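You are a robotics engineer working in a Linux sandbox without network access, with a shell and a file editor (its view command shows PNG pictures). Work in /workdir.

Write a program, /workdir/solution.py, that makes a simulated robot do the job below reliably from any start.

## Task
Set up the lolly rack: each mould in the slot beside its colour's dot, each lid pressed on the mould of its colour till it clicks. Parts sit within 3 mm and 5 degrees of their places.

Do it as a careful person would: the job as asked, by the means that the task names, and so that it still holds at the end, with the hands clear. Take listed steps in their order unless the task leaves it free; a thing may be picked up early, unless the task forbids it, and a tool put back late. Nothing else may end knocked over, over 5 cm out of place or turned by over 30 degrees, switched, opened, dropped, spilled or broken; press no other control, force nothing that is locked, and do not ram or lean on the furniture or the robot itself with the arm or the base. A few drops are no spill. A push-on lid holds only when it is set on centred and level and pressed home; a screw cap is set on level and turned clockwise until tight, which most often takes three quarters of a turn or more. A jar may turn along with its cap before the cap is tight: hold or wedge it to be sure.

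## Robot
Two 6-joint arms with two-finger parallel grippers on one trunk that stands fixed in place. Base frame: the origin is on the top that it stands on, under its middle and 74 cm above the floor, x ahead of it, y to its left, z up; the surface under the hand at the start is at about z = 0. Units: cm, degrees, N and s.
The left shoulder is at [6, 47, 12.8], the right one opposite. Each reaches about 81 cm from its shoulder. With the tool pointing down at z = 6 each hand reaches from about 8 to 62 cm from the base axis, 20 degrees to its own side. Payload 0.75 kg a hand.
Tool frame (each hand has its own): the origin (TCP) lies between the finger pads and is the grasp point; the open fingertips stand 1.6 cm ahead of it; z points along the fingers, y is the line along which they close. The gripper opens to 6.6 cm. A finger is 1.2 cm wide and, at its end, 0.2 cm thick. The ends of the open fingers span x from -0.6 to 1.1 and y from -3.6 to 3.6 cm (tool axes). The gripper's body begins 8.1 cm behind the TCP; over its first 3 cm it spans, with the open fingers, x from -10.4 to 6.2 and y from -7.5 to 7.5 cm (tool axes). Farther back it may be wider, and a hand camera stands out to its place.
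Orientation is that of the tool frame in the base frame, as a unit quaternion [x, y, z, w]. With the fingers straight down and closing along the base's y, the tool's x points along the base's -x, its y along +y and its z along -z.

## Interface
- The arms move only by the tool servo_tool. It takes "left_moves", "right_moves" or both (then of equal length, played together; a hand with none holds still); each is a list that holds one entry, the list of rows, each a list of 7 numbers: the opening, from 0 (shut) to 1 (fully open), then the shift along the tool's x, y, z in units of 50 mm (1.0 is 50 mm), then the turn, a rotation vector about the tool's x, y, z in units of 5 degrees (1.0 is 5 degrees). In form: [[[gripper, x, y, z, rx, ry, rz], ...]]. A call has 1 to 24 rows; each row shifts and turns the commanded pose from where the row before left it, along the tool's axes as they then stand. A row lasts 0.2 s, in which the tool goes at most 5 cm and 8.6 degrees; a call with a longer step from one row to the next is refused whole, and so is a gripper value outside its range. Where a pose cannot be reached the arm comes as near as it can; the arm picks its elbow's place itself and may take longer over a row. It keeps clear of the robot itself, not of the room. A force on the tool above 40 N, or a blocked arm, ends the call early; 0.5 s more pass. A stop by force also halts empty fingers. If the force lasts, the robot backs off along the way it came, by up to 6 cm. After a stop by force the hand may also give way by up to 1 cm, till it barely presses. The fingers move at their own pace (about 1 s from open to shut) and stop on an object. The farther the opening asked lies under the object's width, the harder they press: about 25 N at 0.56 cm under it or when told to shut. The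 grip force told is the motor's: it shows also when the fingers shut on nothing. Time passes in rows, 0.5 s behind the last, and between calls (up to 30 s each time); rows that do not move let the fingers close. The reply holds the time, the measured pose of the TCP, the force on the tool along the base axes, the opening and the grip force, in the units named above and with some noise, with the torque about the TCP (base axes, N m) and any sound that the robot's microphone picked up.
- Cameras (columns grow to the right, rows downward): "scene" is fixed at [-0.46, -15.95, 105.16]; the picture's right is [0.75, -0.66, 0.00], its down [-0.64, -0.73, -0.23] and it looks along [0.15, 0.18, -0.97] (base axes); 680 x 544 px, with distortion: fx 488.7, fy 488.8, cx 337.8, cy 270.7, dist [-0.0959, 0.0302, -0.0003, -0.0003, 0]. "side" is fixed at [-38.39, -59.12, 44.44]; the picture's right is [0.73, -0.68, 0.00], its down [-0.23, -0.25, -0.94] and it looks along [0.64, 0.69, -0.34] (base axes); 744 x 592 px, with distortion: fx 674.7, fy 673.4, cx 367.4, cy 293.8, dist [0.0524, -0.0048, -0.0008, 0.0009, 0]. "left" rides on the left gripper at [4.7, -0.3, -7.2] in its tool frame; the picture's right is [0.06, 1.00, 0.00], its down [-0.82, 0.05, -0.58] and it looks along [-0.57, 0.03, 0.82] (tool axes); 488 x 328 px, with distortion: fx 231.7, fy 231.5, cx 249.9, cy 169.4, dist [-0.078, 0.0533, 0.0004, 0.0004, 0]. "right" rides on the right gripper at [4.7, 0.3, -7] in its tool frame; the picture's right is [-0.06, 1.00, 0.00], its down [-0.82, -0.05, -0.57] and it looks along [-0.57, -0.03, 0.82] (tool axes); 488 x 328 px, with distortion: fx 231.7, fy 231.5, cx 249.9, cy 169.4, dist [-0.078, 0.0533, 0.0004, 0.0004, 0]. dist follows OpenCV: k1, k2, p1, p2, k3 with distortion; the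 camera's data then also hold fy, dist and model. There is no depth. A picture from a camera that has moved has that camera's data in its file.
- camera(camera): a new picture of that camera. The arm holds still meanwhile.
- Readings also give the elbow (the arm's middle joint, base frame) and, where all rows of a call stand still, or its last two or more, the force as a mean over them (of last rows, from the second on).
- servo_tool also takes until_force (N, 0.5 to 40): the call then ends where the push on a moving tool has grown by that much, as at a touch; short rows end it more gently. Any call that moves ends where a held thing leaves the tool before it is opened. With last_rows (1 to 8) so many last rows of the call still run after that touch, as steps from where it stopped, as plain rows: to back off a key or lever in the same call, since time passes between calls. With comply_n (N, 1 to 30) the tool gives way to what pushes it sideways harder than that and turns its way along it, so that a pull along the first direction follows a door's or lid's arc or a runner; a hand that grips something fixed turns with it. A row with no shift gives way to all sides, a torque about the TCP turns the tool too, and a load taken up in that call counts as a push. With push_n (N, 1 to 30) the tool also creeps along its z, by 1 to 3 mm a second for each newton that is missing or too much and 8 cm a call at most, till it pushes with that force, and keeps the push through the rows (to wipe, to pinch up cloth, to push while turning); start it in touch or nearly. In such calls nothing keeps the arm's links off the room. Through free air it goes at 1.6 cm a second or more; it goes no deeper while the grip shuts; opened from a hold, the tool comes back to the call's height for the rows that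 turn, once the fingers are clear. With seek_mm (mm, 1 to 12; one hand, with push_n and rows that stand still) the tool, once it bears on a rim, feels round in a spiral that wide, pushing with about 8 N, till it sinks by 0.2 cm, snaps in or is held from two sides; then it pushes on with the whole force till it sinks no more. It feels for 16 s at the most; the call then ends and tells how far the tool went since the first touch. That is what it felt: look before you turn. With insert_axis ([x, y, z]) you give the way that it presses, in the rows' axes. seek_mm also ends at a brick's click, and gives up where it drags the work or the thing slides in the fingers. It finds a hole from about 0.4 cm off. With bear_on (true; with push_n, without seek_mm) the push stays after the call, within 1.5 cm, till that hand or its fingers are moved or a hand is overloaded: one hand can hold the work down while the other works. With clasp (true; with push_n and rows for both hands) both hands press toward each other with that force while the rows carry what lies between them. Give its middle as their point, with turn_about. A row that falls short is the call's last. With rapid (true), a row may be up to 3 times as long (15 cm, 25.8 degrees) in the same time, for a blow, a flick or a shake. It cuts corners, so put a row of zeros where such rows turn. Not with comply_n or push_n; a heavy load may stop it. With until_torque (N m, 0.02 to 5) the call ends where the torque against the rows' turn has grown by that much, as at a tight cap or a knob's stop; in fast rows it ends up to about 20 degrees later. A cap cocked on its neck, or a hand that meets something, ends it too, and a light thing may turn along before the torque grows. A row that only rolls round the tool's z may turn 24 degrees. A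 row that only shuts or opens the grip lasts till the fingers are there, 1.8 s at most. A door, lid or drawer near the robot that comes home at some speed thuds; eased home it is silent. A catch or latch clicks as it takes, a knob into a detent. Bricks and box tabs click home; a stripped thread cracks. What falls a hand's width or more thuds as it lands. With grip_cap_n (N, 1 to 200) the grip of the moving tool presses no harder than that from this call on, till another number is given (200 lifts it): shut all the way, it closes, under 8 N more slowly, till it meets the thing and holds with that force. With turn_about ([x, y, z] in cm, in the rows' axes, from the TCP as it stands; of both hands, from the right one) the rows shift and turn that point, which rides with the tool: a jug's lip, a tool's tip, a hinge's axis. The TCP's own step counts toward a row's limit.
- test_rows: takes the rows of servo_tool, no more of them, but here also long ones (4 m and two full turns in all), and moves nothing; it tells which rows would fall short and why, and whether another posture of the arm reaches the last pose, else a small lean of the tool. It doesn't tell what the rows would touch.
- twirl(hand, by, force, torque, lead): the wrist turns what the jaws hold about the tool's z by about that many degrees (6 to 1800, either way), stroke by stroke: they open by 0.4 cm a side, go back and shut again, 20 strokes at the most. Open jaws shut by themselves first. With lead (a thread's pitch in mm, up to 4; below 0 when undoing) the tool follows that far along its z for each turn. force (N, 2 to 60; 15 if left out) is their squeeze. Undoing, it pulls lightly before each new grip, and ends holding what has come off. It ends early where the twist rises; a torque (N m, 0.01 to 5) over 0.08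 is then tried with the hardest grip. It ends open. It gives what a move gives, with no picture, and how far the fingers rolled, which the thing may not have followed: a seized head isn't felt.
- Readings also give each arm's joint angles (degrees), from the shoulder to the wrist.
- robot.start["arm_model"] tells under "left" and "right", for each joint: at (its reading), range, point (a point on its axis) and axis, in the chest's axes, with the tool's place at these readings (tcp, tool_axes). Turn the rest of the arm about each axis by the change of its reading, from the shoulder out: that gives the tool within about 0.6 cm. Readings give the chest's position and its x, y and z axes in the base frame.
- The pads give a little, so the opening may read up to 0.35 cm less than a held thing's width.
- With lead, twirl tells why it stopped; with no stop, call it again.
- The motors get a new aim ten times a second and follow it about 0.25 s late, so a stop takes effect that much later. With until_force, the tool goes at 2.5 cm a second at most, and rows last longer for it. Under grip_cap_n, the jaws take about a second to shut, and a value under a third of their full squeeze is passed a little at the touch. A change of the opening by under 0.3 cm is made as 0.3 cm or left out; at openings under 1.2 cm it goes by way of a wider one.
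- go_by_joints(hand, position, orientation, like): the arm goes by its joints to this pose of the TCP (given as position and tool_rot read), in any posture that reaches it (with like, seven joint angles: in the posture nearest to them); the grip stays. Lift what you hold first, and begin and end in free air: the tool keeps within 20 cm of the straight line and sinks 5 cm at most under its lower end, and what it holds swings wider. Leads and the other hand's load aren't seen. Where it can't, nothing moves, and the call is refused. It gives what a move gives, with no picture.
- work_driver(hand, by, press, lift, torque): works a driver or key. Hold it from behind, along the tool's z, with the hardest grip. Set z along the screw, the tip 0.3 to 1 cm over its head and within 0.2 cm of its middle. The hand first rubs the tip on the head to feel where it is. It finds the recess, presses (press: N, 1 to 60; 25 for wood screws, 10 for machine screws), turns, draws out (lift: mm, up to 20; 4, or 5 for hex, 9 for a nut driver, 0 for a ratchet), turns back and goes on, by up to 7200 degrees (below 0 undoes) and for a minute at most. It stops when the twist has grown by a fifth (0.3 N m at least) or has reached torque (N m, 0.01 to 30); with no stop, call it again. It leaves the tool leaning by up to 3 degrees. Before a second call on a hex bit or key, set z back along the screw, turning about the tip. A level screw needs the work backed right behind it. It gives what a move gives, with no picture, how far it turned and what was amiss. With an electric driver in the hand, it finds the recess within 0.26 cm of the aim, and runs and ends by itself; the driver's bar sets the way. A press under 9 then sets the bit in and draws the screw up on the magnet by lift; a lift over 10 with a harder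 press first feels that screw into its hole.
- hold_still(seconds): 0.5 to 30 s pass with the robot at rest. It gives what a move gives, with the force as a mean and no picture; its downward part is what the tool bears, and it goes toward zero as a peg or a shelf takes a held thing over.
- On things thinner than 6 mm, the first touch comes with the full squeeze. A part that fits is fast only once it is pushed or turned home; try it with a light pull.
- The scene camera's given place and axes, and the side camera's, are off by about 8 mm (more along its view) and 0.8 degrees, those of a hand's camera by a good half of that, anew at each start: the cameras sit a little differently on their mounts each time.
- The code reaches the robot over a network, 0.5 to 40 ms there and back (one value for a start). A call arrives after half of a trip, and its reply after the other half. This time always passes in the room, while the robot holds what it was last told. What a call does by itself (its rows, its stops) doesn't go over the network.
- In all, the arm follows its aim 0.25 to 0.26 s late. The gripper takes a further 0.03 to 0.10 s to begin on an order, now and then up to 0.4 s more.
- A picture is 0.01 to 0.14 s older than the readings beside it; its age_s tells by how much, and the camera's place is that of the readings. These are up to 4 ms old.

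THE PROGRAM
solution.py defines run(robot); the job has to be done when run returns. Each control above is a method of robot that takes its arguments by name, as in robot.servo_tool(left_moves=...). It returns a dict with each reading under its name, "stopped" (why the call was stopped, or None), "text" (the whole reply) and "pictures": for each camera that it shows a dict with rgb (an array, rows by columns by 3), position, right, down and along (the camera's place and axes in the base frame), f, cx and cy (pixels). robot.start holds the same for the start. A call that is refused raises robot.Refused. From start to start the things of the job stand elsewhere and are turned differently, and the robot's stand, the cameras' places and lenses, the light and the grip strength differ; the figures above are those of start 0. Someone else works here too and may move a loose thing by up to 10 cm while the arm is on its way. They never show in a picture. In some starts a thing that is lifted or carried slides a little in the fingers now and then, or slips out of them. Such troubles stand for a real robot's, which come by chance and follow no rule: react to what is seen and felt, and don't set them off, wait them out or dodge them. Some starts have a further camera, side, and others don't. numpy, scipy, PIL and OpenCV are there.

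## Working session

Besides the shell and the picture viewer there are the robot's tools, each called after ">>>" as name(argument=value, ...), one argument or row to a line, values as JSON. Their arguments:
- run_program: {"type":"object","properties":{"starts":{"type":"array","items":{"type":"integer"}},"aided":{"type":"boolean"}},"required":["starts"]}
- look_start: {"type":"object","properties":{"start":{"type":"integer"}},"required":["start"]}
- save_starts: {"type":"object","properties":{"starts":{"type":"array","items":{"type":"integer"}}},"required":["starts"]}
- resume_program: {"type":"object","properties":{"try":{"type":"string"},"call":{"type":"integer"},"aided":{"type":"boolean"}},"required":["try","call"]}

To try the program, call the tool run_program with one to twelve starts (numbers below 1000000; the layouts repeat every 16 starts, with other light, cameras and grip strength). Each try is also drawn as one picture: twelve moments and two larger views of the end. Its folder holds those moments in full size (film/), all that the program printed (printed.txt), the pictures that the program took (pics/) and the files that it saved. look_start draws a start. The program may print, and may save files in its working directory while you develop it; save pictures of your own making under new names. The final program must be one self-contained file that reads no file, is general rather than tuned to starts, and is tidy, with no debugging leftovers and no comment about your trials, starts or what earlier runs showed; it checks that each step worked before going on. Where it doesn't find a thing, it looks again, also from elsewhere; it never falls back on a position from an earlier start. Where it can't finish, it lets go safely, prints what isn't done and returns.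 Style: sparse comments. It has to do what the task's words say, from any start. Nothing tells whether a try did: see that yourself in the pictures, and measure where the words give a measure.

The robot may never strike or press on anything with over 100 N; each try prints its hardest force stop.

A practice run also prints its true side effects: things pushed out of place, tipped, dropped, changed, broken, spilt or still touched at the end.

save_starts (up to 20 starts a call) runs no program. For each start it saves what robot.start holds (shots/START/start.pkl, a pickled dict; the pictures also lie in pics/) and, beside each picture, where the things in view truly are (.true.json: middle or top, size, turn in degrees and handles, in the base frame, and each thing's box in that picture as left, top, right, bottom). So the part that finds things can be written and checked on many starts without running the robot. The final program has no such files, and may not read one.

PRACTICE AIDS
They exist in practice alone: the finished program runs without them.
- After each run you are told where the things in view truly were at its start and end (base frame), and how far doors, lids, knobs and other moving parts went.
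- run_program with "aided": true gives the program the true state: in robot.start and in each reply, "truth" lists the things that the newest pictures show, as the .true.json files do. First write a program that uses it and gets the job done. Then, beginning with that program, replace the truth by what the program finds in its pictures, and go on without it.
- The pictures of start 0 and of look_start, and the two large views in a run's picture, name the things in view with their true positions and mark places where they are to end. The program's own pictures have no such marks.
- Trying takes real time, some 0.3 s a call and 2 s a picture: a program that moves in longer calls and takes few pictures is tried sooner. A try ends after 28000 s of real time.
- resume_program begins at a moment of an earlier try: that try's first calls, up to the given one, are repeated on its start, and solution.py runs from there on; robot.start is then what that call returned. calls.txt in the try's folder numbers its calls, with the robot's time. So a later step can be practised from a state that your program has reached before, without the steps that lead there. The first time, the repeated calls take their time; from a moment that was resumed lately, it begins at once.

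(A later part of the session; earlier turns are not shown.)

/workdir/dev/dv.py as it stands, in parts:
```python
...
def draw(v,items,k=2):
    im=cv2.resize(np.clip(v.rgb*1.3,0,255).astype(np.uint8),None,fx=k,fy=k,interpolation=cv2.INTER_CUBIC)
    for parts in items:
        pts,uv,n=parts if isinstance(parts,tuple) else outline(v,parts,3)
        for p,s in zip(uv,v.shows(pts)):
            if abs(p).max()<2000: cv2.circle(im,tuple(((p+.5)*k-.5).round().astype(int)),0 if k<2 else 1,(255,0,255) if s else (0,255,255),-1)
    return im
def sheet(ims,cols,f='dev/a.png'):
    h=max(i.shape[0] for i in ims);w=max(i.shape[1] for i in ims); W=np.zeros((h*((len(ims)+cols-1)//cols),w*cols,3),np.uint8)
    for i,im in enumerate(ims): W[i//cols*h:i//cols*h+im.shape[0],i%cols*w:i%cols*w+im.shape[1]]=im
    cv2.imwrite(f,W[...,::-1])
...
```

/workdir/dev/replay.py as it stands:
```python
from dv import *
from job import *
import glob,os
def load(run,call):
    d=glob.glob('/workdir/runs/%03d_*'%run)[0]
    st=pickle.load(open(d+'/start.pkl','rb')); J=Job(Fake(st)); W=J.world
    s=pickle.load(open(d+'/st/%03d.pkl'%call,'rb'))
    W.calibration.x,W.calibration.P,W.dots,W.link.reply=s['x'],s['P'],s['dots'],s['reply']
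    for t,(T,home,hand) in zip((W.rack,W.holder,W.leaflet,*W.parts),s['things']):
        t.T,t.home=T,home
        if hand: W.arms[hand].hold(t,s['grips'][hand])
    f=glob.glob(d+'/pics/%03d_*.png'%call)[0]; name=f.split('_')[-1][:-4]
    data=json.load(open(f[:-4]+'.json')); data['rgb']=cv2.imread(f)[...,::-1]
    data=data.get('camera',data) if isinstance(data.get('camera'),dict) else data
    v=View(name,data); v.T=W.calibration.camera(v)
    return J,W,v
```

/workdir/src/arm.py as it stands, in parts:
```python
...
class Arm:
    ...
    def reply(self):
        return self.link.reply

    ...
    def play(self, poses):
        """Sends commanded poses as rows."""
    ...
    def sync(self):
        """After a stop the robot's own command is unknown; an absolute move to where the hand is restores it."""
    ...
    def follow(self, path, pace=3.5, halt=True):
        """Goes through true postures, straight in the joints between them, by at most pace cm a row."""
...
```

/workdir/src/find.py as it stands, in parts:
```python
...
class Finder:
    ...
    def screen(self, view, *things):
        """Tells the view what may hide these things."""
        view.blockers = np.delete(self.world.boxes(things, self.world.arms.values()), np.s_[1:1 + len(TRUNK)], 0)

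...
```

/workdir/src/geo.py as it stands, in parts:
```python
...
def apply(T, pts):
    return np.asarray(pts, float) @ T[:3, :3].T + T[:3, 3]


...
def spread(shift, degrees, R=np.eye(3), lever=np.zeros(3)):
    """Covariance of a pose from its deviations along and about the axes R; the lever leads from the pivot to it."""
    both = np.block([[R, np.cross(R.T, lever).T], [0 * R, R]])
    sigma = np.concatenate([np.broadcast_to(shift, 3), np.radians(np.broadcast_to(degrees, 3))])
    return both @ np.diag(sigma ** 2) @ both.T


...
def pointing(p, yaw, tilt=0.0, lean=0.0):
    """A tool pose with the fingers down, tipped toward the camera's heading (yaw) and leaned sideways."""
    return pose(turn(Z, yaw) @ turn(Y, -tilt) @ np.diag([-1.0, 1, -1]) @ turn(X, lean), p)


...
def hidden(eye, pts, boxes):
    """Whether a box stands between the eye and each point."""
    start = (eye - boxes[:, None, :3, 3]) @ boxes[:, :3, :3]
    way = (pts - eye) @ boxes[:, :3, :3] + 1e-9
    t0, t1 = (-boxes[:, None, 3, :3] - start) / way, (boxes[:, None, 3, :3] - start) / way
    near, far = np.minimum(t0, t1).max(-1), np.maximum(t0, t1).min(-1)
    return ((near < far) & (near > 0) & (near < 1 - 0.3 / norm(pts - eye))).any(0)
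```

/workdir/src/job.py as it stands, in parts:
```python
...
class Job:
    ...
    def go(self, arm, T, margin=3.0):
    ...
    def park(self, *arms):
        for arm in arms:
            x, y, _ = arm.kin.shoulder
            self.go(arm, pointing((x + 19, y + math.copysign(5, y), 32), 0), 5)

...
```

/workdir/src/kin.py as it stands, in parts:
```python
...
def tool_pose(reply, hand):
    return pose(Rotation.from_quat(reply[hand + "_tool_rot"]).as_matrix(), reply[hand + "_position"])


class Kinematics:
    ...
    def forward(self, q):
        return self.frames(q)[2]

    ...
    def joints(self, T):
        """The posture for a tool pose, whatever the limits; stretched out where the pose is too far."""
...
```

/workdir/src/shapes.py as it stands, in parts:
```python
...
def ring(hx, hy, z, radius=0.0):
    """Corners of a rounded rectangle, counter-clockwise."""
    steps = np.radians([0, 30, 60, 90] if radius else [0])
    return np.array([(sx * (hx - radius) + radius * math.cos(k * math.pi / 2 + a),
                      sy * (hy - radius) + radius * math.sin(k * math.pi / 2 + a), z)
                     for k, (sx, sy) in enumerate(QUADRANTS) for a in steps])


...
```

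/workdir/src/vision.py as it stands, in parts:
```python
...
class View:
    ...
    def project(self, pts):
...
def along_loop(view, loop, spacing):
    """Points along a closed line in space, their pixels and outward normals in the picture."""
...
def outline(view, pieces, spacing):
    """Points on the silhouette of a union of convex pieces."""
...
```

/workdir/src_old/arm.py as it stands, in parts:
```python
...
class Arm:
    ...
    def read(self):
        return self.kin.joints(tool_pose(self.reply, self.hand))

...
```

```bash
cd /workdir; ls runs/012_start3/pics | grep png | wc -l; ls runs/012_start3/pics | grep png | tr '\n' ' ' | cut -c1-400; echo; ls runs/012_start3/st | head -12 | tr '\n' ' '; head -12 runs/012_start3/calls.txt; cat runs/012_start3/pics/009_left.json
```

```text
166
000_left.png 000_right.png 000_scene.png 000_side.png 006_scene.png 009_left.png 011_left.png 014_left.png 018_left.png 021_left.png 023_left.png 026_left.png 030_right.png 032_right.png 035_right.png 038_right.png 040_right.png 043_right.png 045_scene.png 048_left.png 051_left.png 057_left.png 060_left.png 063_left.png 066_left.png 069_left.png 074_left.png 081_scene.png 084_left.png 091_left.png

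005.pkl 007.pkl 009.pkl 011.pkl 014.pkl 016.pkl 018.pkl 020.pkl 023.pkl 025.pkl 027.pkl 029.pkl 1 0.9 s go_by_joints
2 1.6 s go_by_joints
3 4.0 s servo_tool
4 8.0 s servo_tool
5 8.0 s camera
6 15.5 s servo_tool
7 15.6 s camera
8 17.0 s servo_tool
9 17.1 s camera
10 21.4 s servo_tool
11 21.4 s camera
12 27.0 s servo_tool
{"position": [19.76, 14.58, 33.84], "right": [0.7602, 0.6486, -0.0374], "down": [0.5386, -0.597, 0.5946], "along": [0.3632, -0.4722, -0.8032], "f": 231.7, "cx": 249.9, "cy": 169.4, "fy": 231.5, "dist": [-0.078, 0.0533, 0.0004, 0.0004, 0], "model": "radial", "age_s": 0.03}
```

```bash
cd /workdir; python3 - <<'E'
s=open('dev/replay.py').read()
s=s.replace('''f=glob.glob(d+'/pics/%03d_*.png'%call)[0]; name''','''k=sorted(int(x[:-4]) for x in os.listdir(d+'/st')).index(call)
    f=sorted((x for x in glob.glob(d+'/pics/*.png') if '/000_' not in x),key=lambda x:int(x.split('/')[-1].split('_')[0]))[k]; name''')
open('dev/replay.py','w').write(s)
E
python3 - <<'E'
import sys; sys.path[:0]=['/workdir/dev']
from replay import *
J,W,v=load(12,470); p=W.lids['green']; J.finder.screen(v,p)
pts=outline(v,LID.at(p.T),3)[0]
for i,b in enumerate(v.blockers):
    h=hidden(v.eye,pts,b[None]).mean()
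    if h: print(i,len(v.blockers),h,b[3,:3]*2,apply(inv(W.arms['left'].T),b[:3,3]))
print(apply(inv(W.arms['left'].T),v.eye))
ims=[]
for c,col in ((50,'blue'),(48,'blue'),(93,'green'),(126,'yellow')):
    J,W,v=load(12,c); p=W.moulds[col]; q,T=J.finder.follow(v,p,spread(.3,2),0); v.blockers=TABLE
    k=5; im=draw(v,[MOULD.at(T),along_loop(v,apply(T,MOUTH),3),along_loop(v,apply(T,MOULD_FLOOR),3),along_loop(v,apply(T,ring(2.7,1.43,0,.67)),3)],k)
    x,y=(v.project(apply(T,[0,0,0]))*k).astype(int); im=np.clip(im*1.5,0,255).astype(np.uint8)
    ims.append(im[max(0,y-520):y+330,x-200:x+230])
sheet(ims,4)
E
```

```text
41 61 0.525 [5.4  2.86 1.2 ] [0.09 0.14 1.18]
42 61 0.475 [4.56 2.34 7.6 ] [-0.65 -0.57  5.46]
[ 4.6  -0.54 -7.31]
```

View /workdir/dev/a.png

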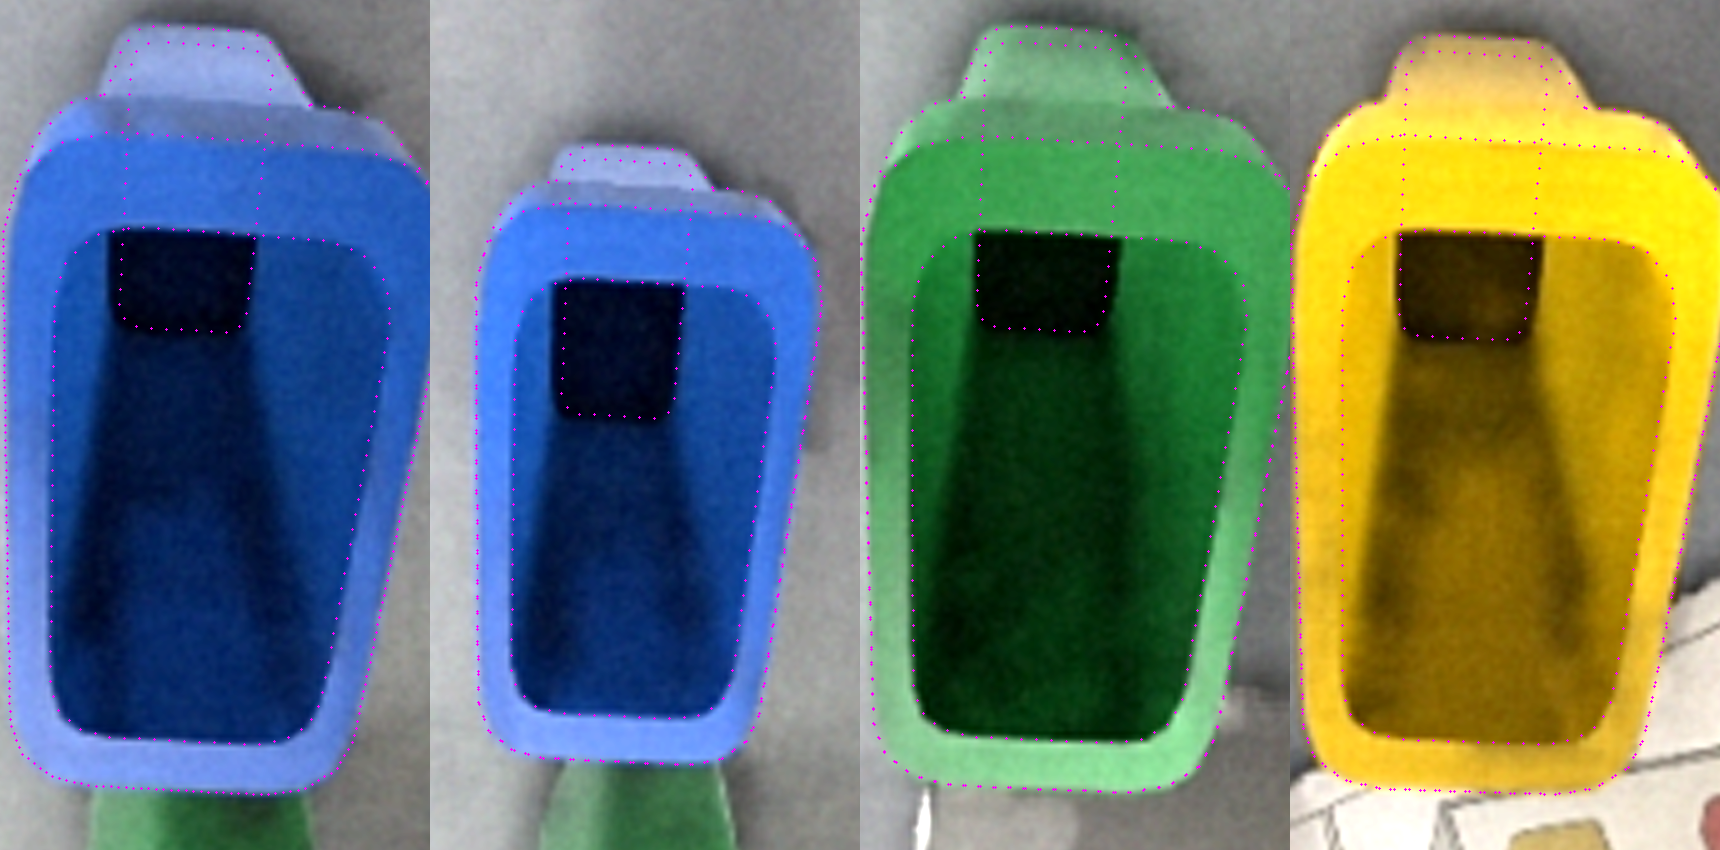

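```bash
cd /workdir; cat > solution.py <<'E'
import sys; sys.path[:0]=['/workdir/src','/workdir/dev']
from job import *
import pickle
np.set_printoptions(suppress=True,linewidth=200,precision=2)
def run(robot):
    J=Job(robot); W=J.world; log=[]
    for a in J.arms: a.sync()
    J.park(*J.arms)
    rng=np.random.default_rng(0)
    for h,T in (('right',pointing((25.5,1,19),76)),('left',pointing((22,30,14),-20))):
        a=W.arms[h]; J.go(a,T)
        def rec(tag):
            qc=a.kin.joints(a.command); qr=a.kin.joints(tool_pose(a.reply,h)); log.append((h,tag,a.reply['clock'],qc,qr)); return qc,qr
        qc,qr=rec('go'); print(h,'go',qc-qr,a.kin.load(qr))
        for i in range(8):
            a.play([a.command]); qc,q=rec('wait'); print('  t %.1f'%a.reply['clock'],qc-q)
        base=qc.copy()
        for amp in (0.2,0.4,0.8,1.4,0.0,-0.2,-0.4,-0.8,-1.4,0):
            for i in range(4):
                a.play([a.kin.forward(base+amp)]); qc,q=rec('step'); print('  amp',amp,'t %.1f'%a.reply['clock'],q-qr)
        for k in range(40):
            d=rng.normal(0,0.5,6)*(1,1.6,1.2,1,1,1)
            a.play([a.kin.forward(base+d)]*int(rng.integers(1,4))); rec('rand')
            if k%3==0: a.play([a.command]); rec('wait')
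        J.park(a)
    pickle.dump(log,open('log.pkl','wb'))
E
```

```text
(no output)
```

>>> run_program(
  starts=[3],
  aided=true,
)

```text
start 3: the program ran to its end; ended at 193 s after 212 calls; force stops 0; side effects: none; picture: runs/013_start3/film.png
truly, at the start (base frame, cm): lolly rack middle [24.0, 5.9, 4.1], turned -103.0 degrees; red mould middle [28.3, 36.0, 4.4], turned -100.0 degrees; yellow mould middle [31.1, 24.1, 4.4], turned -26.0 degrees; green mould middle [22.5, 25.4, 4.4], turned -98.0 degrees; blue mould middle [20.2, 34.2, 4.4], turned 100.0 degrees; red lid middle [15.8, -26.1, 6.8], turned -89.0 degrees; yellow lid middle [18.9, -11.9, 1.8], turned 107.0 degrees; green lid middle [29.7, -20.4, 1.8], turned -108.0 degrees; blue lid middle [9.8, -26.2, 6.8], turned -89.0 degrees; leaflet middle [50.3, 9.1, 13.3], turned -81.0 degrees; lid holder middle [12.8, -26.1, 3.4], turned -89.0 degrees
truly, at the end (base frame, cm): lolly rack middle [24.0, 5.9, 4.1], turned -103.0 degrees; red mould middle [28.3, 36.0, 4.4], turned -100.0 degrees; yellow mould middle [31.1, 24.1, 4.4], turned -26.0 degrees; green mould middle [22.5, 25.4, 4.4], turned -98.0 degrees; blue mould middle [20.2, 34.2, 4.4], turned 100.0 degrees; red lid middle [15.8, -26.1, 6.8], turned -89.0 degrees; yellow lid middle [18.9, -11.9, 1.8], turned 107.0 degrees; green lid middle [29.7, -20.4, 1.8], turned -108.0 degrees; blue lid middle [9.8, -26.2, 6.8], turned -89.0 degrees; lid holder middle [12.8, -26.1, 3.4], turned -89.0 degrees
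0.16 -0.63]
  t 107.6 [-0.34  0.04 -0.15  0.33  0.18 -0.63]
  t 108.3 [-0.32 -0.06 -0.12  0.3   0.07 -0.6 ]
  t 109.1 [-0.3  -0.05 -0.14  0.3   0.09 -0.58]
  t 109.8 [-0.29 -0.07 -0.14  0.3   0.12 -0.56]
  t 110.6 [-0.27 -0.06 -0.17  0.3   0.14 -0.54]
  t 111.3 [-0.11 -0.04 -0.21  0.13  0.17 -0.34]
  amp 0.2 t 112.1 [-0.18  0.1   0.32  0.12 -0.19 -0.1 ]
  amp 0.2 t 112.8 [-0.18  0.19  0.31  0.14 -0.11 -0.11]
  amp 0.2 t 113.6 [-0.18  0.16  0.35  0.14 -0.13 -0.11]
  amp 0.2 t 114.3 [-0.11  0.14  0.39  0.15 -0.14 -0.04]
  amp 0.4 t 115.1 [-0.14  0.31  0.54  0.56 -0.02 -0.09]
  amp 0.4 t 115.8 [-0.21  0.33  0.58  0.65 -0.02 -0.18]
  amp 0.4 t 116.6 [-0.17  0.36  0.58  0.58  0.04 -0.12]
  amp 0.4 t 117.3 [-0.13  0.33  0.6   0.58  0.05 -0.09]
  amp 0.8 t 118.1 [0.29 0.7  0.8  0.82 0.35 0.28]
  amp 0.8 t 118.8 [0.34 0.7  0.93 1.01 0.36 0.27]
  amp 0.8 t 119.6 [0.32 0.79 0.88 1.04 0.48 0.24]
  amp 0.8 t 120.3 [0.32 0.78 0.93 1.04 0.44 0.24]
  amp 1.4 t 121.1 [0.68 1.46 1.19 1.58 1.14 0.42]
  amp 1.4 t 121.9 [0.72 1.49 1.33 1.61 1.12 0.46]
  amp 1.4 t 122.6 [0.72 1.48 1.38 1.61 1.09 0.45]
  amp 1.4 t 123.4 [0.66 1.5  1.41 1.71 1.11 0.36]
  amp 0.0 t 124.1 [-0.19  1.22  0.91  0.33  0.12 -0.52]
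  amp 0.0 t 124.9 [-0.35  1.2   0.8   0.4   0.16 -0.7 ]
  amp 0.0 t 125.6 [-0.28  1.18  0.77  0.31  0.13 -0.6 ]
  amp 0.0 t 126.4 [-0.3   1.2   0.7   0.3   0.19 -0.62]
  amp -0.2 t 127.1 [-0.55  0.9   0.67  0.1  -0.19 -0.91]
  amp -0.2 t 127.9 [-0.48  0.87  0.63  0.01 -0.19 -0.82]
  amp -0.2 t 128.6 [-0.56  0.83  0.61  0.08 -0.23 -0.92]
  amp -0.2 t 129.4 [-0.41  0.83  0.59 -0.01 -0.28 -0.74]
  amp -0.4 t 130.1 [-0.69  0.91  0.32 -0.04 -0.25 -1.01]
  amp -0.4 t 130.9 [-0.7   0.84  0.32 -0.06 -0.34 -1.02]
  amp -0.4 t 131.6 [-0.7   0.85  0.27 -0.06 -0.3  -1.02]
  amp -0.4 t 132.4 [-0.79  0.78  0.21  0.01 -0.26 -1.02]
  amp -0.8 t 133.1 [-0.9   0.54  0.06 -0.54 -0.7  -1.2 ]
  amp -0.8 t 133.9 [-0.91  0.49  0.04 -0.56 -0.79 -1.2 ]
  amp -0.8 t 134.6 [-0.9   0.45 -0.   -0.56 -0.71 -1.19]
  amp -0.8 t 135.4 [-0.83  0.43 -0.03 -0.65 -0.73 -1.1 ]
  amp -1.4 t 136.1 [-1.69 -0.14 -0.58 -1.02 -1.21 -1.71]
  amp -1.4 t 136.9 [-1.7  -0.19 -0.62 -1.04 -1.29 -1.71]
  amp -1.4 t 137.6 [-1.78 -0.31 -0.58 -0.96 -1.3  -1.94]
  amp -1.4 t 138.4 [-1.81 -0.31 -0.66 -0.96 -1.22 -1.86]
  amp 0 t 139.1 [-0.23 -0.18  0.01  0.09 -0.33 -0.03]
  amp 0 t 139.9 [-0.14 -0.07  0.08  0.22 -0.28 -0.09]
  amp 0 t 140.6 [-0.12 -0.1   0.14  0.22 -0.32 -0.07]
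  amp 0 t 141.4 [-0.06 -0.06  0.13  0.14 -0.25  0.01]
```

```bash
cd /workdir; head -49 runs/013_start3/printed.txt | cut -c1-120;  sed -n 50,58p runs/013_start3/printed.txt | cut -c1-120
```

```text
right go [ 0.01 -0.02 -1.41 -0.04 -0.2  -0.15] [ 0.    1.29  0.74 -0.   -0.    0.  ]
  t 13.1 [-0.05 -0.02 -1.38 -0.02  0.03 -0.2 ]
  t 13.9 [-0.05 -0.06 -1.3  -0.02 -0.02 -0.2 ]
  t 14.6 [-0.1  -0.19 -1.05  0.08 -0.2  -0.16]
  t 15.4 [-0.09 -0.08 -1.23  0.04  0.03 -0.16]
  t 16.1 [-0.09 -0.14 -1.16  0.04  0.02 -0.16]
  t 16.9 [-0.1  -0.18 -1.07  0.04 -0.03 -0.17]
  t 17.6 [-0.1  -0.24 -0.96  0.04 -0.07 -0.17]
  t 18.4 [-0.09 -0.09 -1.23 -0.01  0.2  -0.17]
  amp 0.2 t 19.1 [ 0.17  0.65 -0.57  0.06  0.01  0.11]
  amp 0.2 t 19.9 [ 0.18  0.68 -0.63  0.06  0.05  0.12]
  amp 0.2 t 20.6 [ 0.18  0.71 -0.71  0.06  0.1   0.12]
  amp 0.2 t 21.4 [ 0.2   0.73 -0.74  0.06  0.11  0.14]
  amp 0.4 t 22.2 [ 0.3   0.85 -0.84  0.28  0.22  0.28]
  amp 0.4 t 23.0 [ 0.3   0.85 -0.81  0.28  0.2   0.28]
  amp 0.4 t 23.7 [ 0.31  0.83 -0.76  0.28  0.16  0.29]
  amp 0.4 t 24.5 [ 0.33  0.81 -0.68  0.28  0.11  0.3 ]
  amp 0.8 t 25.2 [ 0.73  0.98 -0.61  0.68  0.3   0.68]
  amp 0.8 t 26.0 [ 0.78  0.98 -0.52  0.58  0.27  0.72]
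  amp 0.8 t 26.7 [ 0.78  0.95 -0.41  0.64  0.29  0.65]
  amp 0.8 t 27.5 [ 0.79  0.92 -0.33  0.64  0.23  0.66]
  amp 1.4 t 28.2 [1.31 1.53 0.15 1.11 0.74 1.41]
  amp 1.4 t 29.0 [1.26 1.46 0.36 1.26 0.64 1.23]
  amp 1.4 t 29.7 [1.33 1.61 0.12 1.23 0.88 1.39]
  amp 1.4 t 30.5 [1.33 1.56 0.25 1.23 0.81 1.39]
  amp 0.0 t 31.2 [ 0.35  1.6   0.21  0.15 -0.44  0.14]
  amp 0.0 t 32.0 [ 0.28  1.55  0.15  0.03 -0.52  0.05]
  amp 0.0 t 32.7 [ 0.26  1.42  0.31  0.07 -0.71  0.04]
  amp 0.0 t 33.5 [ 0.26  1.6  -0.11 -0.03 -0.41  0.18]
  amp -0.2 t 34.2 [ 0.04  1.43 -0.24  0.03 -0.67 -0.03]
  amp -0.2 t 35.0 [ 0.08  1.45 -0.37 -0.12 -0.62 -0.01]
  amp -0.2 t 35.7 [ 0.08  1.48 -0.54 -0.12 -0.48 -0.01]
  amp -0.2 t 36.5 [ 0.06  1.36 -0.38 -0.08 -0.67 -0.03]
  amp -0.4 t 37.2 [-0.21  1.38 -0.48 -0.2  -0.79 -0.31]
  amp -0.4 t 38.0 [-0.26  1.39 -0.57 -0.1  -0.76 -0.35]
  amp -0.4 t 38.7 [-0.25  1.47 -0.74 -0.1  -0.67 -0.34]
  amp -0.4 t 39.5 [-0.24  1.38 -0.67 -0.16 -0.75 -0.34]
  amp -0.8 t 40.3 [-0.53  1.44 -1.09 -0.79 -1.48 -0.73]
  amp -0.8 t 41.1 [-0.56  1.26 -0.85 -0.75 -1.7  -0.75]
  amp -0.8 t 41.8 [-0.59  1.24 -0.9  -0.75 -1.64 -0.78]
  amp -0.8 t 42.6 [-0.58  1.15 -0.8  -0.81 -1.75 -0.77]
  amp -1.4 t 43.4 [-1.18  1.23 -2.5  -1.31 -1.29 -1.56]
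  amp -1.4 t 44.2 [-1.19  1.17 -2.64 -1.32 -1.35 -1.65]
  amp -1.4 t 44.9 [-1.16  1.27 -2.85 -1.42 -1.18 -1.64]
  amp -1.4 t 45.7 [-1.19  1.06 -2.51 -1.37 -1.47 -1.65]
  amp 0 t 46.4 [-0.13  1.14 -1.7  -0.27 -0.34 -0.18]
  amp 0 t 47.2 [-0.14  1.25 -1.86 -0.15 -0.09 -0.17]
  amp 0 t 47.9 [-0.14  1.21 -1.56 -0.13 -0.1  -0.16]
  amp 0 t 48.7 [-0.13  1.16 -1.45 -0.13 -0.16 -0.15]
left go [-0.41 -0.07  0.08  0.23 -0.01 -0.55] [ 0.    0.58  0.71  0.   -0.   -0.  ]
  t 106.1 [-0.33 -0.04 -0.03  0.33  0.13 -0.61]
  t 106.8 [-0.34  0.02 -0.12  0.33  0.16 -0.63]
  t 107.6 [-0.34  0.04 -0.15  0.33  0.18 -0.63]
  t 108.3 [-0.32 -0.06 -0.12  0.3   0.07 -0.6 ]
  t 109.1 [-0.3  -0.05 -0.14  0.3   0.09 -0.58]
  t 109.8 [-0.29 -0.07 -0.14  0.3   0.12 -0.56]
  t 110.6 [-0.27 -0.06 -0.17  0.3   0.14 -0.54]
  t 111.3 [-0.11 -0.04 -0.21  0.13  0.17 -0.34]
```

```bash
cd /workdir; ls; wc -l src/*.py dev/*.py; cat src/geo.py src/shapes.py src/kin.py
```

```text
dev
pics
runs
shots
solution.py
src
src_old
start0
   165 src/arm.py
    72 src/calib.py
   291 src/find.py
   162 src/geo.py
   321 src/job.py
    84 src/kin.py
   205 src/plan.py
   117 src/shapes.py
   240 src/vision.py
    75 src/world.py
    18 dev/col.py
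    39 dev/dv.py
    28 dev/ex.py
    20 dev/f1.py
    15 dev/f2.py
    37 dev/fi1.py
    18 dev/fr1.py
    15 dev/gr1.py
    98 dev/harness.py
    14 dev/ih1.py
     8 dev/k1.py
    15 dev/mont.py
    13 dev/pl1.py
    13 dev/pl2.py
    17 dev/replay.py
    29 dev/rk1.py
    54 dev/rk2.py
    27 dev/rk3.py
    39 dev/sh1.py
    18 dev/sh2.py
    25 dev/simple.py
    12 dev/tk.py
    13 dev/truth.py
  2317 total
"""Sets up the lolly rack: each mould in the slot by its colour's dot, then each lid pressed onto its mould."""

import heapq
import itertools
import math

import cv2
import numpy as np
from scipy.spatial.transform import Rotation

X, Y, Z = np.eye(3)
HANDS = ("left", "right")
OTHER = {"left": "right", "right": "left"}


class Trouble(Exception):
    """A step did not work out."""


# Poses are 4 x 4 matrices in cm; small changes are six numbers: a shift and a rotation vector.

def norm(v):
    return np.linalg.norm(v, axis=-1)


def unit(v):
    v = np.asarray(v, float)
    return v / np.maximum(norm(v), 1e-12)[..., None]


def rot(vec):
    return cv2.Rodrigues(np.asarray(vec, float).reshape(3, 1))[0]


def rotvec(R):
    return Rotation.from_matrix(R).as_rotvec()


def turn(axis, degrees):
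    return rot(unit(axis) * math.radians(degrees))


def between(a, b):
    return np.degrees(np.arccos(np.clip((unit(a) * unit(b)).sum(-1), -1, 1)))


def pose(R=np.eye(3), p=(0, 0, 0)):
    T = np.zeros(np.broadcast_shapes(np.shape(R)[:-2], np.shape(p)[:-1]) + (4, 4))
    T[..., :3, :3], T[..., :3, 3], T[..., 3, 3] = R, p, 1
    return T


def inv(T):
    return pose(T[:3, :3].T, -T[:3, :3].T @ T[:3, 3])


def apply(T, pts):
    return np.asarray(pts, float) @ T[:3, :3].T + T[:3, 3]


def shifted(T, v):
    return pose(T[..., :3, :3], T[..., :3, 3] + v)


def backed(T, distance):
    return shifted(T, -distance * T[..., :3, 2])


def nudged(T, d):
    """T shifted by d[:3] and turned about its own origin by d[3:], both in the outer frame."""
    return pose(rot(d[3:]) @ T[:3, :3], T[:3, 3] + d[:3])


def offset(A, B):
    """The d with nudged(A, d) == B."""
    return np.concatenate([B[:3, 3] - A[:3, 3], rotvec(B[:3, :3] @ A[:3, :3].T)])


def gap(A, B):
    """Distance in cm and angle in degrees between poses."""
    cosine = ((A[..., :3, :3] * B[..., :3, :3]).sum((-1, -2)) - 1) / 2
    return norm(A[..., :3, 3] - B[..., :3, 3]), np.degrees(np.arccos(np.clip(cosine, -1, 1)))


def line(A, B, count):
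    """So many poses from A, which is left out, to B."""
    d = offset(A, B)
    return np.array([nudged(A, d * (i + 1) / count) for i in range(count)])


def flat(x, y, yaw, z=0.0):
    return pose(turn(Z, yaw), (x, y, z))


def yaw_of(T):
    return math.degrees(math.atan2(T[1, 0], T[0, 0]))


def spread(shift, degrees, R=np.eye(3), lever=np.zeros(3)):
    """Covariance of a pose from its deviations along and about the axes R; the lever leads from the pivot to it."""
    both = np.block([[R, np.cross(R.T, lever).T], [0 * R, R]])
    sigma = np.concatenate([np.broadcast_to(shift, 3), np.radians(np.broadcast_to(degrees, 3))])
    return both @ np.diag(sigma ** 2) @ both.T


def ramp(v, low, high):
    return np.clip((v - low) / (high - low), 0, 1)


def pointing(p, yaw, tilt=0.0, lean=0.0):
    """A tool pose with the fingers down, tipped toward the camera's heading (yaw) and leaned sideways."""
    return pose(turn(Z, yaw) @ turn(Y, -tilt) @ np.diag([-1.0, 1, -1]) @ turn(X, lean), p)


# A box is a pose whose last row holds its half sizes.

def box(x, y, z):
    low, high = np.array([x, y, z], float).T
    B = pose(p=(low + high) / 2)
    B[3, :3] = (high - low) / 2
    return B


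def placed(T, boxes):
    T, boxes = np.asarray(T)[..., None, :, :], np.asarray(boxes)
    out = np.empty(T.shape[:-3] + boxes.shape)
    out[..., :3, :], out[..., 3, :] = T[..., :3, :3] @ boxes[:, :3], boxes[:, 3]
    out[..., :3, 3] += T[..., :3, 3]
    return out


def corners(B):
    return apply(B, np.array(list(itertools.product((-1, 1), repeat=3))) * B[3, :3])


def separation(a, b):
    """Lower bounds on the distances between paired boxes, below zero where they overlap."""
    u, v = a[:, :3, :3].transpose(0, 2, 1), b[:, :3, :3].transpose(0, 2, 1)
    axes = np.concatenate([u, v, unit(np.cross(u[:, :, None], v[:, None]).reshape(-1, 9, 3) + 1e-6)], 1)
    apart = np.abs(axes @ (a[:, :3, 3:] - b[:, :3, 3:]))
    for c in (a, b):
        apart -= np.abs(axes @ c[:, :3, :3]) @ c[:, 3, :3, None]
    return apart.max((1, 2))


def clearance(A, B, most=4.0):
    """The least distance of each set of boxes in A from the boxes B, up to the given most."""
    each = A.reshape(-1, 4, 4)
    local = each[:, :3, 3] @ B[:, :3, :3] - B[:, None, :3, 3] @ B[:, :3, :3]
    j, i = np.nonzero(norm(np.maximum(np.abs(local) - B[:, None, 3, :3], 0)) - norm(each[:, 3, :3]) < most)
    least = np.full(len(each), float(most))
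    np.minimum.at(least, i, separation(each[i], B[j]))
    return least.reshape(A.shape[:-2]).min(-1)


def hidden(eye, pts, boxes):
    """Whether a box stands between the eye and each point."""
    start = (eye - boxes[:, None, :3, 3]) @ boxes[:, :3, :3]
    way = (pts - eye) @ boxes[:, :3, :3] + 1e-9
    t0, t1 = (-boxes[:, None, 3, :3] - start) / way, (boxes[:, None, 3, :3] - start) / way
    near, far = np.minimum(t0, t1).max(-1), np.maximum(t0, t1).min(-1)
    return ((near < far) & (near > 0) & (near < 1 - 0.3 / norm(pts - eye))).any(0)
from geo import *


# Shapes. A mould's origin is the middle of its mouth and a lid's the middle of its plate's underside,
# so the two coincide once the lid is home. The rack's and the holder's origin is the middle of the top.

COLOURS = ("blue", "green", "yellow", "red")
RACK_TOP, HOLDER_TOP = 8.2, 6.8
MOULD_HEIGHT, COLLAR, PLUG, STICK_END, HANDLE_END = 8.8, 1.2, 0.6, 6.1, 4.8
QUADRANTS = ((1, 1), (-1, 1), (-1, -1), (1, -1))
SLOT, SLOT_HALF, DOT, DOT_RADIUS = (4.5, 3.0), (2.35, 1.25), (8.63, 3.0), 0.91
HALF_TURN = flat(0, 0, 180)
WIDEST, PAD = 6.6, 0.3


def ring(hx, hy, z, radius=0.0):
    """Corners of a rounded rectangle, counter-clockwise."""
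    steps = np.radians([0, 30, 60, 90] if radius else [0])
    return np.array([(sx * (hx - radius) + radius * math.cos(k * math.pi / 2 + a),
                      sy * (hy - radius) + radius * math.sin(k * math.pi / 2 + a), z)
                     for k, (sx, sy) in enumerate(QUADRANTS) for a in steps])


class Shape:
    """Convex pieces for the outline, boxes around them for clearance, and points spread through them."""

    def __init__(self, name, pieces):
        self.name = name
        self.pieces = [np.vstack(rings) for rings in pieces]
        self.boxes = np.array([box(*zip(p.min(0), p.max(0))) for p in self.pieces])
        self.vertices = np.vstack(self.pieces)
        self.middle = (self.vertices.min(0) + self.vertices.max(0)) / 2
        grids = [itertools.product(*(np.linspace(-0.7 * h, 0.7 * h, min(7, 1 + round(2 * h))) for h in B[3, :3]))
                 for B in self.boxes]
        self.points = np.vstack([apply(B, list(grid)) for B, grid in zip(self.boxes, grids)])

    def at(self, T):
        return [apply(T, p) for p in self.pieces]

    def apart(self, A, B):
        """How far the shape moves between two poses, at most; a half turn about its axis changes nothing."""
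        return min(norm(apply(A, self.vertices) - apply(T, self.vertices)).max() for T in (B, B @ HALF_TURN))


MOULD = Shape("mould", [[ring(2.7, 1.43, 0, 0.67), ring(2.7, 1.43, -COLLAR, 0.67)],
                        [ring(2.28, 1.17, -COLLAR, 0.5), ring(2.05, 1.07, -MOULD_HEIGHT, 0.5)]])
MOUTH, MOULD_FLOOR = ring(2.13, 1.1, 0, 0.5), ring(1.9, 0.9, -8.5, 0.3)
LID = Shape("lid", [[ring(1.0, 0.58, 0.48, 0.28), ring(1.0, 0.58, 4.52, 0.28), ring(0.72, 0.3, HANDLE_END)],
                    [ring(0.56, 0.15, -PLUG), ring(0.56, 0.15, -5.75), ring(0.26, 0.15, -STICK_END)],
                    [ring(2.87, 1.6, 0, 0.75), ring(2.87, 1.6, 0.48, 0.75)],
                    [ring(1.98, 0.88, 0), ring(1.98, 0.88, -PLUG)]])
RACK = Shape("rack", [[ring(10.5, 6.5, 0), ring(10.5, 6.5, -RACK_TOP)]])
HOLDER = Shape("holder", [[ring(11.8, 4, 0), ring(11.8, 4, -HOLDER_TOP)]])

# The leaflet's origin is the middle of its foot, with x pointing to its back.
BOARD = pose(turn(Y, 35))
PAGE = apply(BOARD, [(0, 21, 0), (0, 21, 29.7), (0, -21, 29.7), (0, -21, 0)])
LEAFLET = Shape("leaflet", [[ring(9.6, 21, 0) + 9.6 * X, ring(0.3, 21, 26.5) + 18.9 * X]])
LEAFLET.boxes = np.vstack([placed(BOARD, [box((0, 3), (-21, 21), (0, 32.4))]), [box((9.5, 19.3), (-21, 21), (0, 13))]])

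TABLE = np.array([box((-40, 110), (-150, 150), (-30, 0))])
TRUNK = np.array([box((-5.5, 5.5), (-5.5, 5.5), (0, 5)), box((-25, 4), (-4, 4), (5, 12)),
                  box((-25, 2), (-3, 3), (12, 52)), box((-25, 6), (-11, 11), (52, 75))])
ARM_BASE = np.vstack([placed(flat(0, 0, yaw), [box((-10, 10), (-4.2, 4.2), (0, 1.8))]) for yaw in (0, 45, 90, 135)]
                     + [placed(flat(0, 0, yaw), [box((-6, 6), (-3.5, 3.5), (0, 9))]) for yaw in (0, 60, 120)]
                     + [[box((-4.5, 4.5), (-4.5, 4.5), (9, 18)), box((-22, -6), (-5, 5), (0, 6))]])
UPPER_ARM, FOREARM = np.array([box((-4, 4), (-3.5, 3.5), (6, 35))]), np.array([box((-5, 5), (-3.5, 3.5), (-4, 27))])
PALM = np.array([box((-2.5, 2.5), (-7.5, 7.5), (-10, -7.3)), box((2.5, 6.2), (-1.2, 1.2), (-9.4, -7.1)),
                 box((-11.7, -3), (-2.5, 2.5), (-13.9, -9.3)), box((-3.6, 3.6), (-3.6, 3.6), (-23.5, -10))])
FINGER = np.array([box((-0.35, 1.0), (0, 0.45), (0.9, 1.6)), box((-0.7, 1.15), (0.05, 0.8), (0.1, 0.9)),
                   box((-1.1, 1.4), (0.15, 1.25), (-1.0, 0.1)), box((-1.65, 1.7), (0.25, 1.85), (-2.5, -1.0)),
                   box((-2.3, 2.1), (0.4, 2.5), (-4.0, -2.5)), box((-2.6, 3.15), (0.5, 2.7), (-7.3, -4.0))])


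def gripper(width):
    """The boxes of a hand in its tool frame, the fingers first."""
    finger = placed(pose(p=Y * width / 2), FINGER)
    return np.vstack([finger, placed(np.diag([1.0, -1, 1, 1]), finger), PALM])


class Grasp:
    """A way to hold a part: by its head (collar, handle) or tail (body, stick), with the fingers closing
    in a direction about its axis, and the tool pitched from that axis. T is the tool in the part's frame."""

    def __init__(self, shape, head, yaw, pitch):
        self.head, self.pitch, self.across = head, pitch, yaw % 180 == 90
        height = {MOULD: (-5.5, -0.6), LID: (-3.9, 2.6)}[shape][head]
        ahead = 0.9 if shape is LID and head and abs(pitch) > 45 else 0.7 if shape is MOULD and head else 0.4
        self.T = pointing(height * Z, yaw, pitch) @ pose(p=(-PAD, 0, -ahead))
        self.width = 2 * shape.boxes[0 if head else 1][3, 0 if self.across else 1]
        self.opening = min(WIDEST, max(self.width + 1.4, 2.0))
        self.way_in = np.array([backed(self.T, distance) for distance in (0, 1.5, 3.5)])
        self.sweep = placed(self.way_in, gripper(self.opening))
        others = np.delete(shape.boxes, 0 if head else 1, 0)
        self.fits = min(clearance(placed(self.T, gripper(self.width)), others), clearance(self.sweep, shape.boxes).min()) > 0.2


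HEAD_PITCHES = (0, 7, 14, 21, 28, 36, 45, 60, 75, 90, 105)
TAIL_PITCHES = (60, 75, 90, 105, 120, 140, 160, 180)
GRASPS = {shape: [g for head, pitches in ((True, HEAD_PITCHES), (False, TAIL_PITCHES)) for yaw in (0, 90, 180, 270)
                  for pitch in sorted({*pitches, *(-p for p in pitches if p < 180)})
                  if (g := Grasp(shape, head, yaw, pitch)).fits] for shape in (MOULD, LID)}


def resting(shape, R, floor=0.0):
    return pose(R, Z * (floor - (shape.vertices @ R[2]).min()))


# The poses in which a part may come to rest, but for place and heading; each with its support and likelihood.
RESTS = {MOULD: [(resting(MOULD, np.eye(3)), None, 1.0), (pose(p=Z * (RACK_TOP + COLLAR)), RACK, 1.0),
                 (resting(MOULD, turn(X, 180)), None, 0.85)]
         + [(resting(MOULD, R, floor), support, 0.9) for R in (turn(X, 87.3), turn(Y, 85.1))
            for floor, support in ((0, None), (RACK_TOP, RACK))],
         LID: [(resting(LID, turn(X, 103)), None, 1.0), (pose(p=Z * (HOLDER_TOP + PLUG)), HOLDER, 1.0),
               (pose(p=Z * (RACK_TOP + COLLAR)), RACK, 0.95), (resting(LID, turn(X, 76)), None, 0.85),
               (resting(LID, turn(Y, 114)), None, 0.85), (resting(LID, turn(X, 103), RACK_TOP), RACK, 0.85),
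               (resting(LID, turn(X, 103), HOLDER_TOP), HOLDER, 0.85)]}
from shapes import *


def tool_pose(reply, hand):
    return pose(Rotation.from_quat(reply[hand + "_tool_rot"]).as_matrix(), reply[hand + "_position"])


class Kinematics:
    """A six-joint arm with a spherical wrist. Joints, in degrees: heading, upper arm from the upright,
    elbow, forearm roll, wrist bend, tool spin. Only elbow-up postures with a bent wrist are used."""

    def __init__(self, start, hand):
        model, chest = start["arm_model"][hand], pose(np.array(start["chest axes"]).T, start["chest position"])
        at, limits = np.array(model["at"]), np.array(model["range"])
        points = apply(chest, model["point"])
        self.shoulder, elbow, wrist = points[1], points[3], points[5]
        self.upper, self.fore = norm(elbow - self.shoulder), norm(wrist - elbow)
        self.hand = norm(apply(chest, model["tcp"]) - wrist)
        out = np.cross(chest[:3, :3] @ model["axis"][1], Z)
        upper, fore = (math.degrees(math.atan2(v @ out, v[2])) for v in (elbow - self.shoulder, wrist - elbow))
        self.limits = np.array([(-135, 135), limits[1] + upper - at[1], (8, limits[3][1] + fore - upper - at[3]),
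                                (-140, 140), (14, limits[5][1]), limits[6]], float)
        self.base = placed(pose(p=self.shoulder * (1, 1, 0)), ARM_BASE)

    @staticmethod
    def link(heading, lean):
        """The axes of a link: under it, to its side and along it."""
        out = np.cos(heading) * X + np.sin(heading) * Y
        return (out * np.cos(lean) - Z * np.sin(lean), np.cos(heading) * Y - np.sin(heading) * X,
                out * np.sin(lean) + Z * np.cos(lean))

    def frames(self, q):
        """The poses of the upper arm, the forearm and the tool, and the axis of the wrist's bend."""
        heading, upper, bow, roll, bend, spin = np.moveaxis(np.radians(q), -1, 0)[..., None]
        first = pose(np.stack(self.link(heading, upper), -1), self.shoulder)
        under, side, along = self.link(heading, upper + bow)
        elbow = self.shoulder + self.upper * first[..., :3, 2]
        pin = side * np.cos(roll) - under * np.sin(roll)
        toward = under * np.cos(roll) + side * np.sin(roll)
        z = along * np.cos(bend) + toward * np.sin(bend)
        across = toward * np.cos(bend) - along * np.sin(bend)
        axes = np.stack([across * np.cos(spin) + pin * np.sin(spin), pin * np.cos(spin) - across * np.sin(spin), z], -1)
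        return (first, pose(np.stack([under, side, along], -1), elbow),
                pose(axes, elbow + self.fore * along + self.hand * z), pin)

    def forward(self, q):
        return self.frames(q)[2]

    def levers(self, q, point, force):
        """The torque about each joint of a force at a point of the tool."""
        first, second, T, pin = self.frames(q)
        wrist = T[:3, 3] - self.hand * T[:3, 2]
        origins = np.array([self.shoulder, self.shoulder, second[:3, 3], wrist, wrist, wrist])
        axes = np.array([Z, first[:3, 1], first[:3, 1], second[:3, 2], pin, T[:3, 2]])
        return (np.cross(apply(T, point) - origins, force) * axes).sum(1)

    def load(self, q):
        """The lever of the hand's weight about each joint, in units of 40 cm."""
        return self.levers(q, -8 * Z, -Z) / 40

    def joints(self, T):
        """The posture for a tool pose, whatever the limits; stretched out where the pose is too far."""
        z = T[..., :3, 2]
        w = T[..., :3, 3] - self.hand * z - self.shoulder
        d = np.clip(norm(w), 1.0, self.upper + self.fore - 1e-6)
        heading, slope = np.arctan2(w[..., 1], w[..., 0]), np.arctan2(norm(w[..., :2]), w[..., 2])
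        upper = slope - np.arccos((self.upper ** 2 + d * d - self.fore ** 2) / (2 * self.upper * d))
        fore = slope + np.arccos((self.fore ** 2 + d * d - self.upper ** 2) / (2 * self.fore * d))
        under, side, along = self.link(heading[..., None], fore[..., None])
        roll = np.arctan2((z * side).sum(-1), (z * under).sum(-1))
        pin = side * np.cos(roll)[..., None] - under * np.sin(roll)[..., None]
        spin = np.arctan2((pin * T[..., :3, 0]).sum(-1), (pin * T[..., :3, 1]).sum(-1))
        return np.degrees(np.stack([heading, upper, fore - upper, roll, np.radians(between(z, along)), spin], -1))

    def room(self, q):
        """Degrees left to the nearest limit; a wrist that nears the shoulder's axis counts as one."""
        out = self.upper * np.sin(np.radians(q[..., 1])) + self.fore * np.sin(np.radians(q[..., 1] + q[..., 2]))
        return np.minimum(np.minimum(q - self.limits[:, 0], self.limits[:, 1] - q).min(-1), 3 * (out - 6))

    def strain(self, T):
        """A cost for poses near the limits, infinite for those too near."""
        q = self.joints(T)
        room = self.room(q)
        return np.where(room > 6, 2 * ramp(room, 22, 6) ** 2 + (q[..., 3] / 120) ** 2 + (q[..., 5] / 220) ** 2, np.inf)
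```

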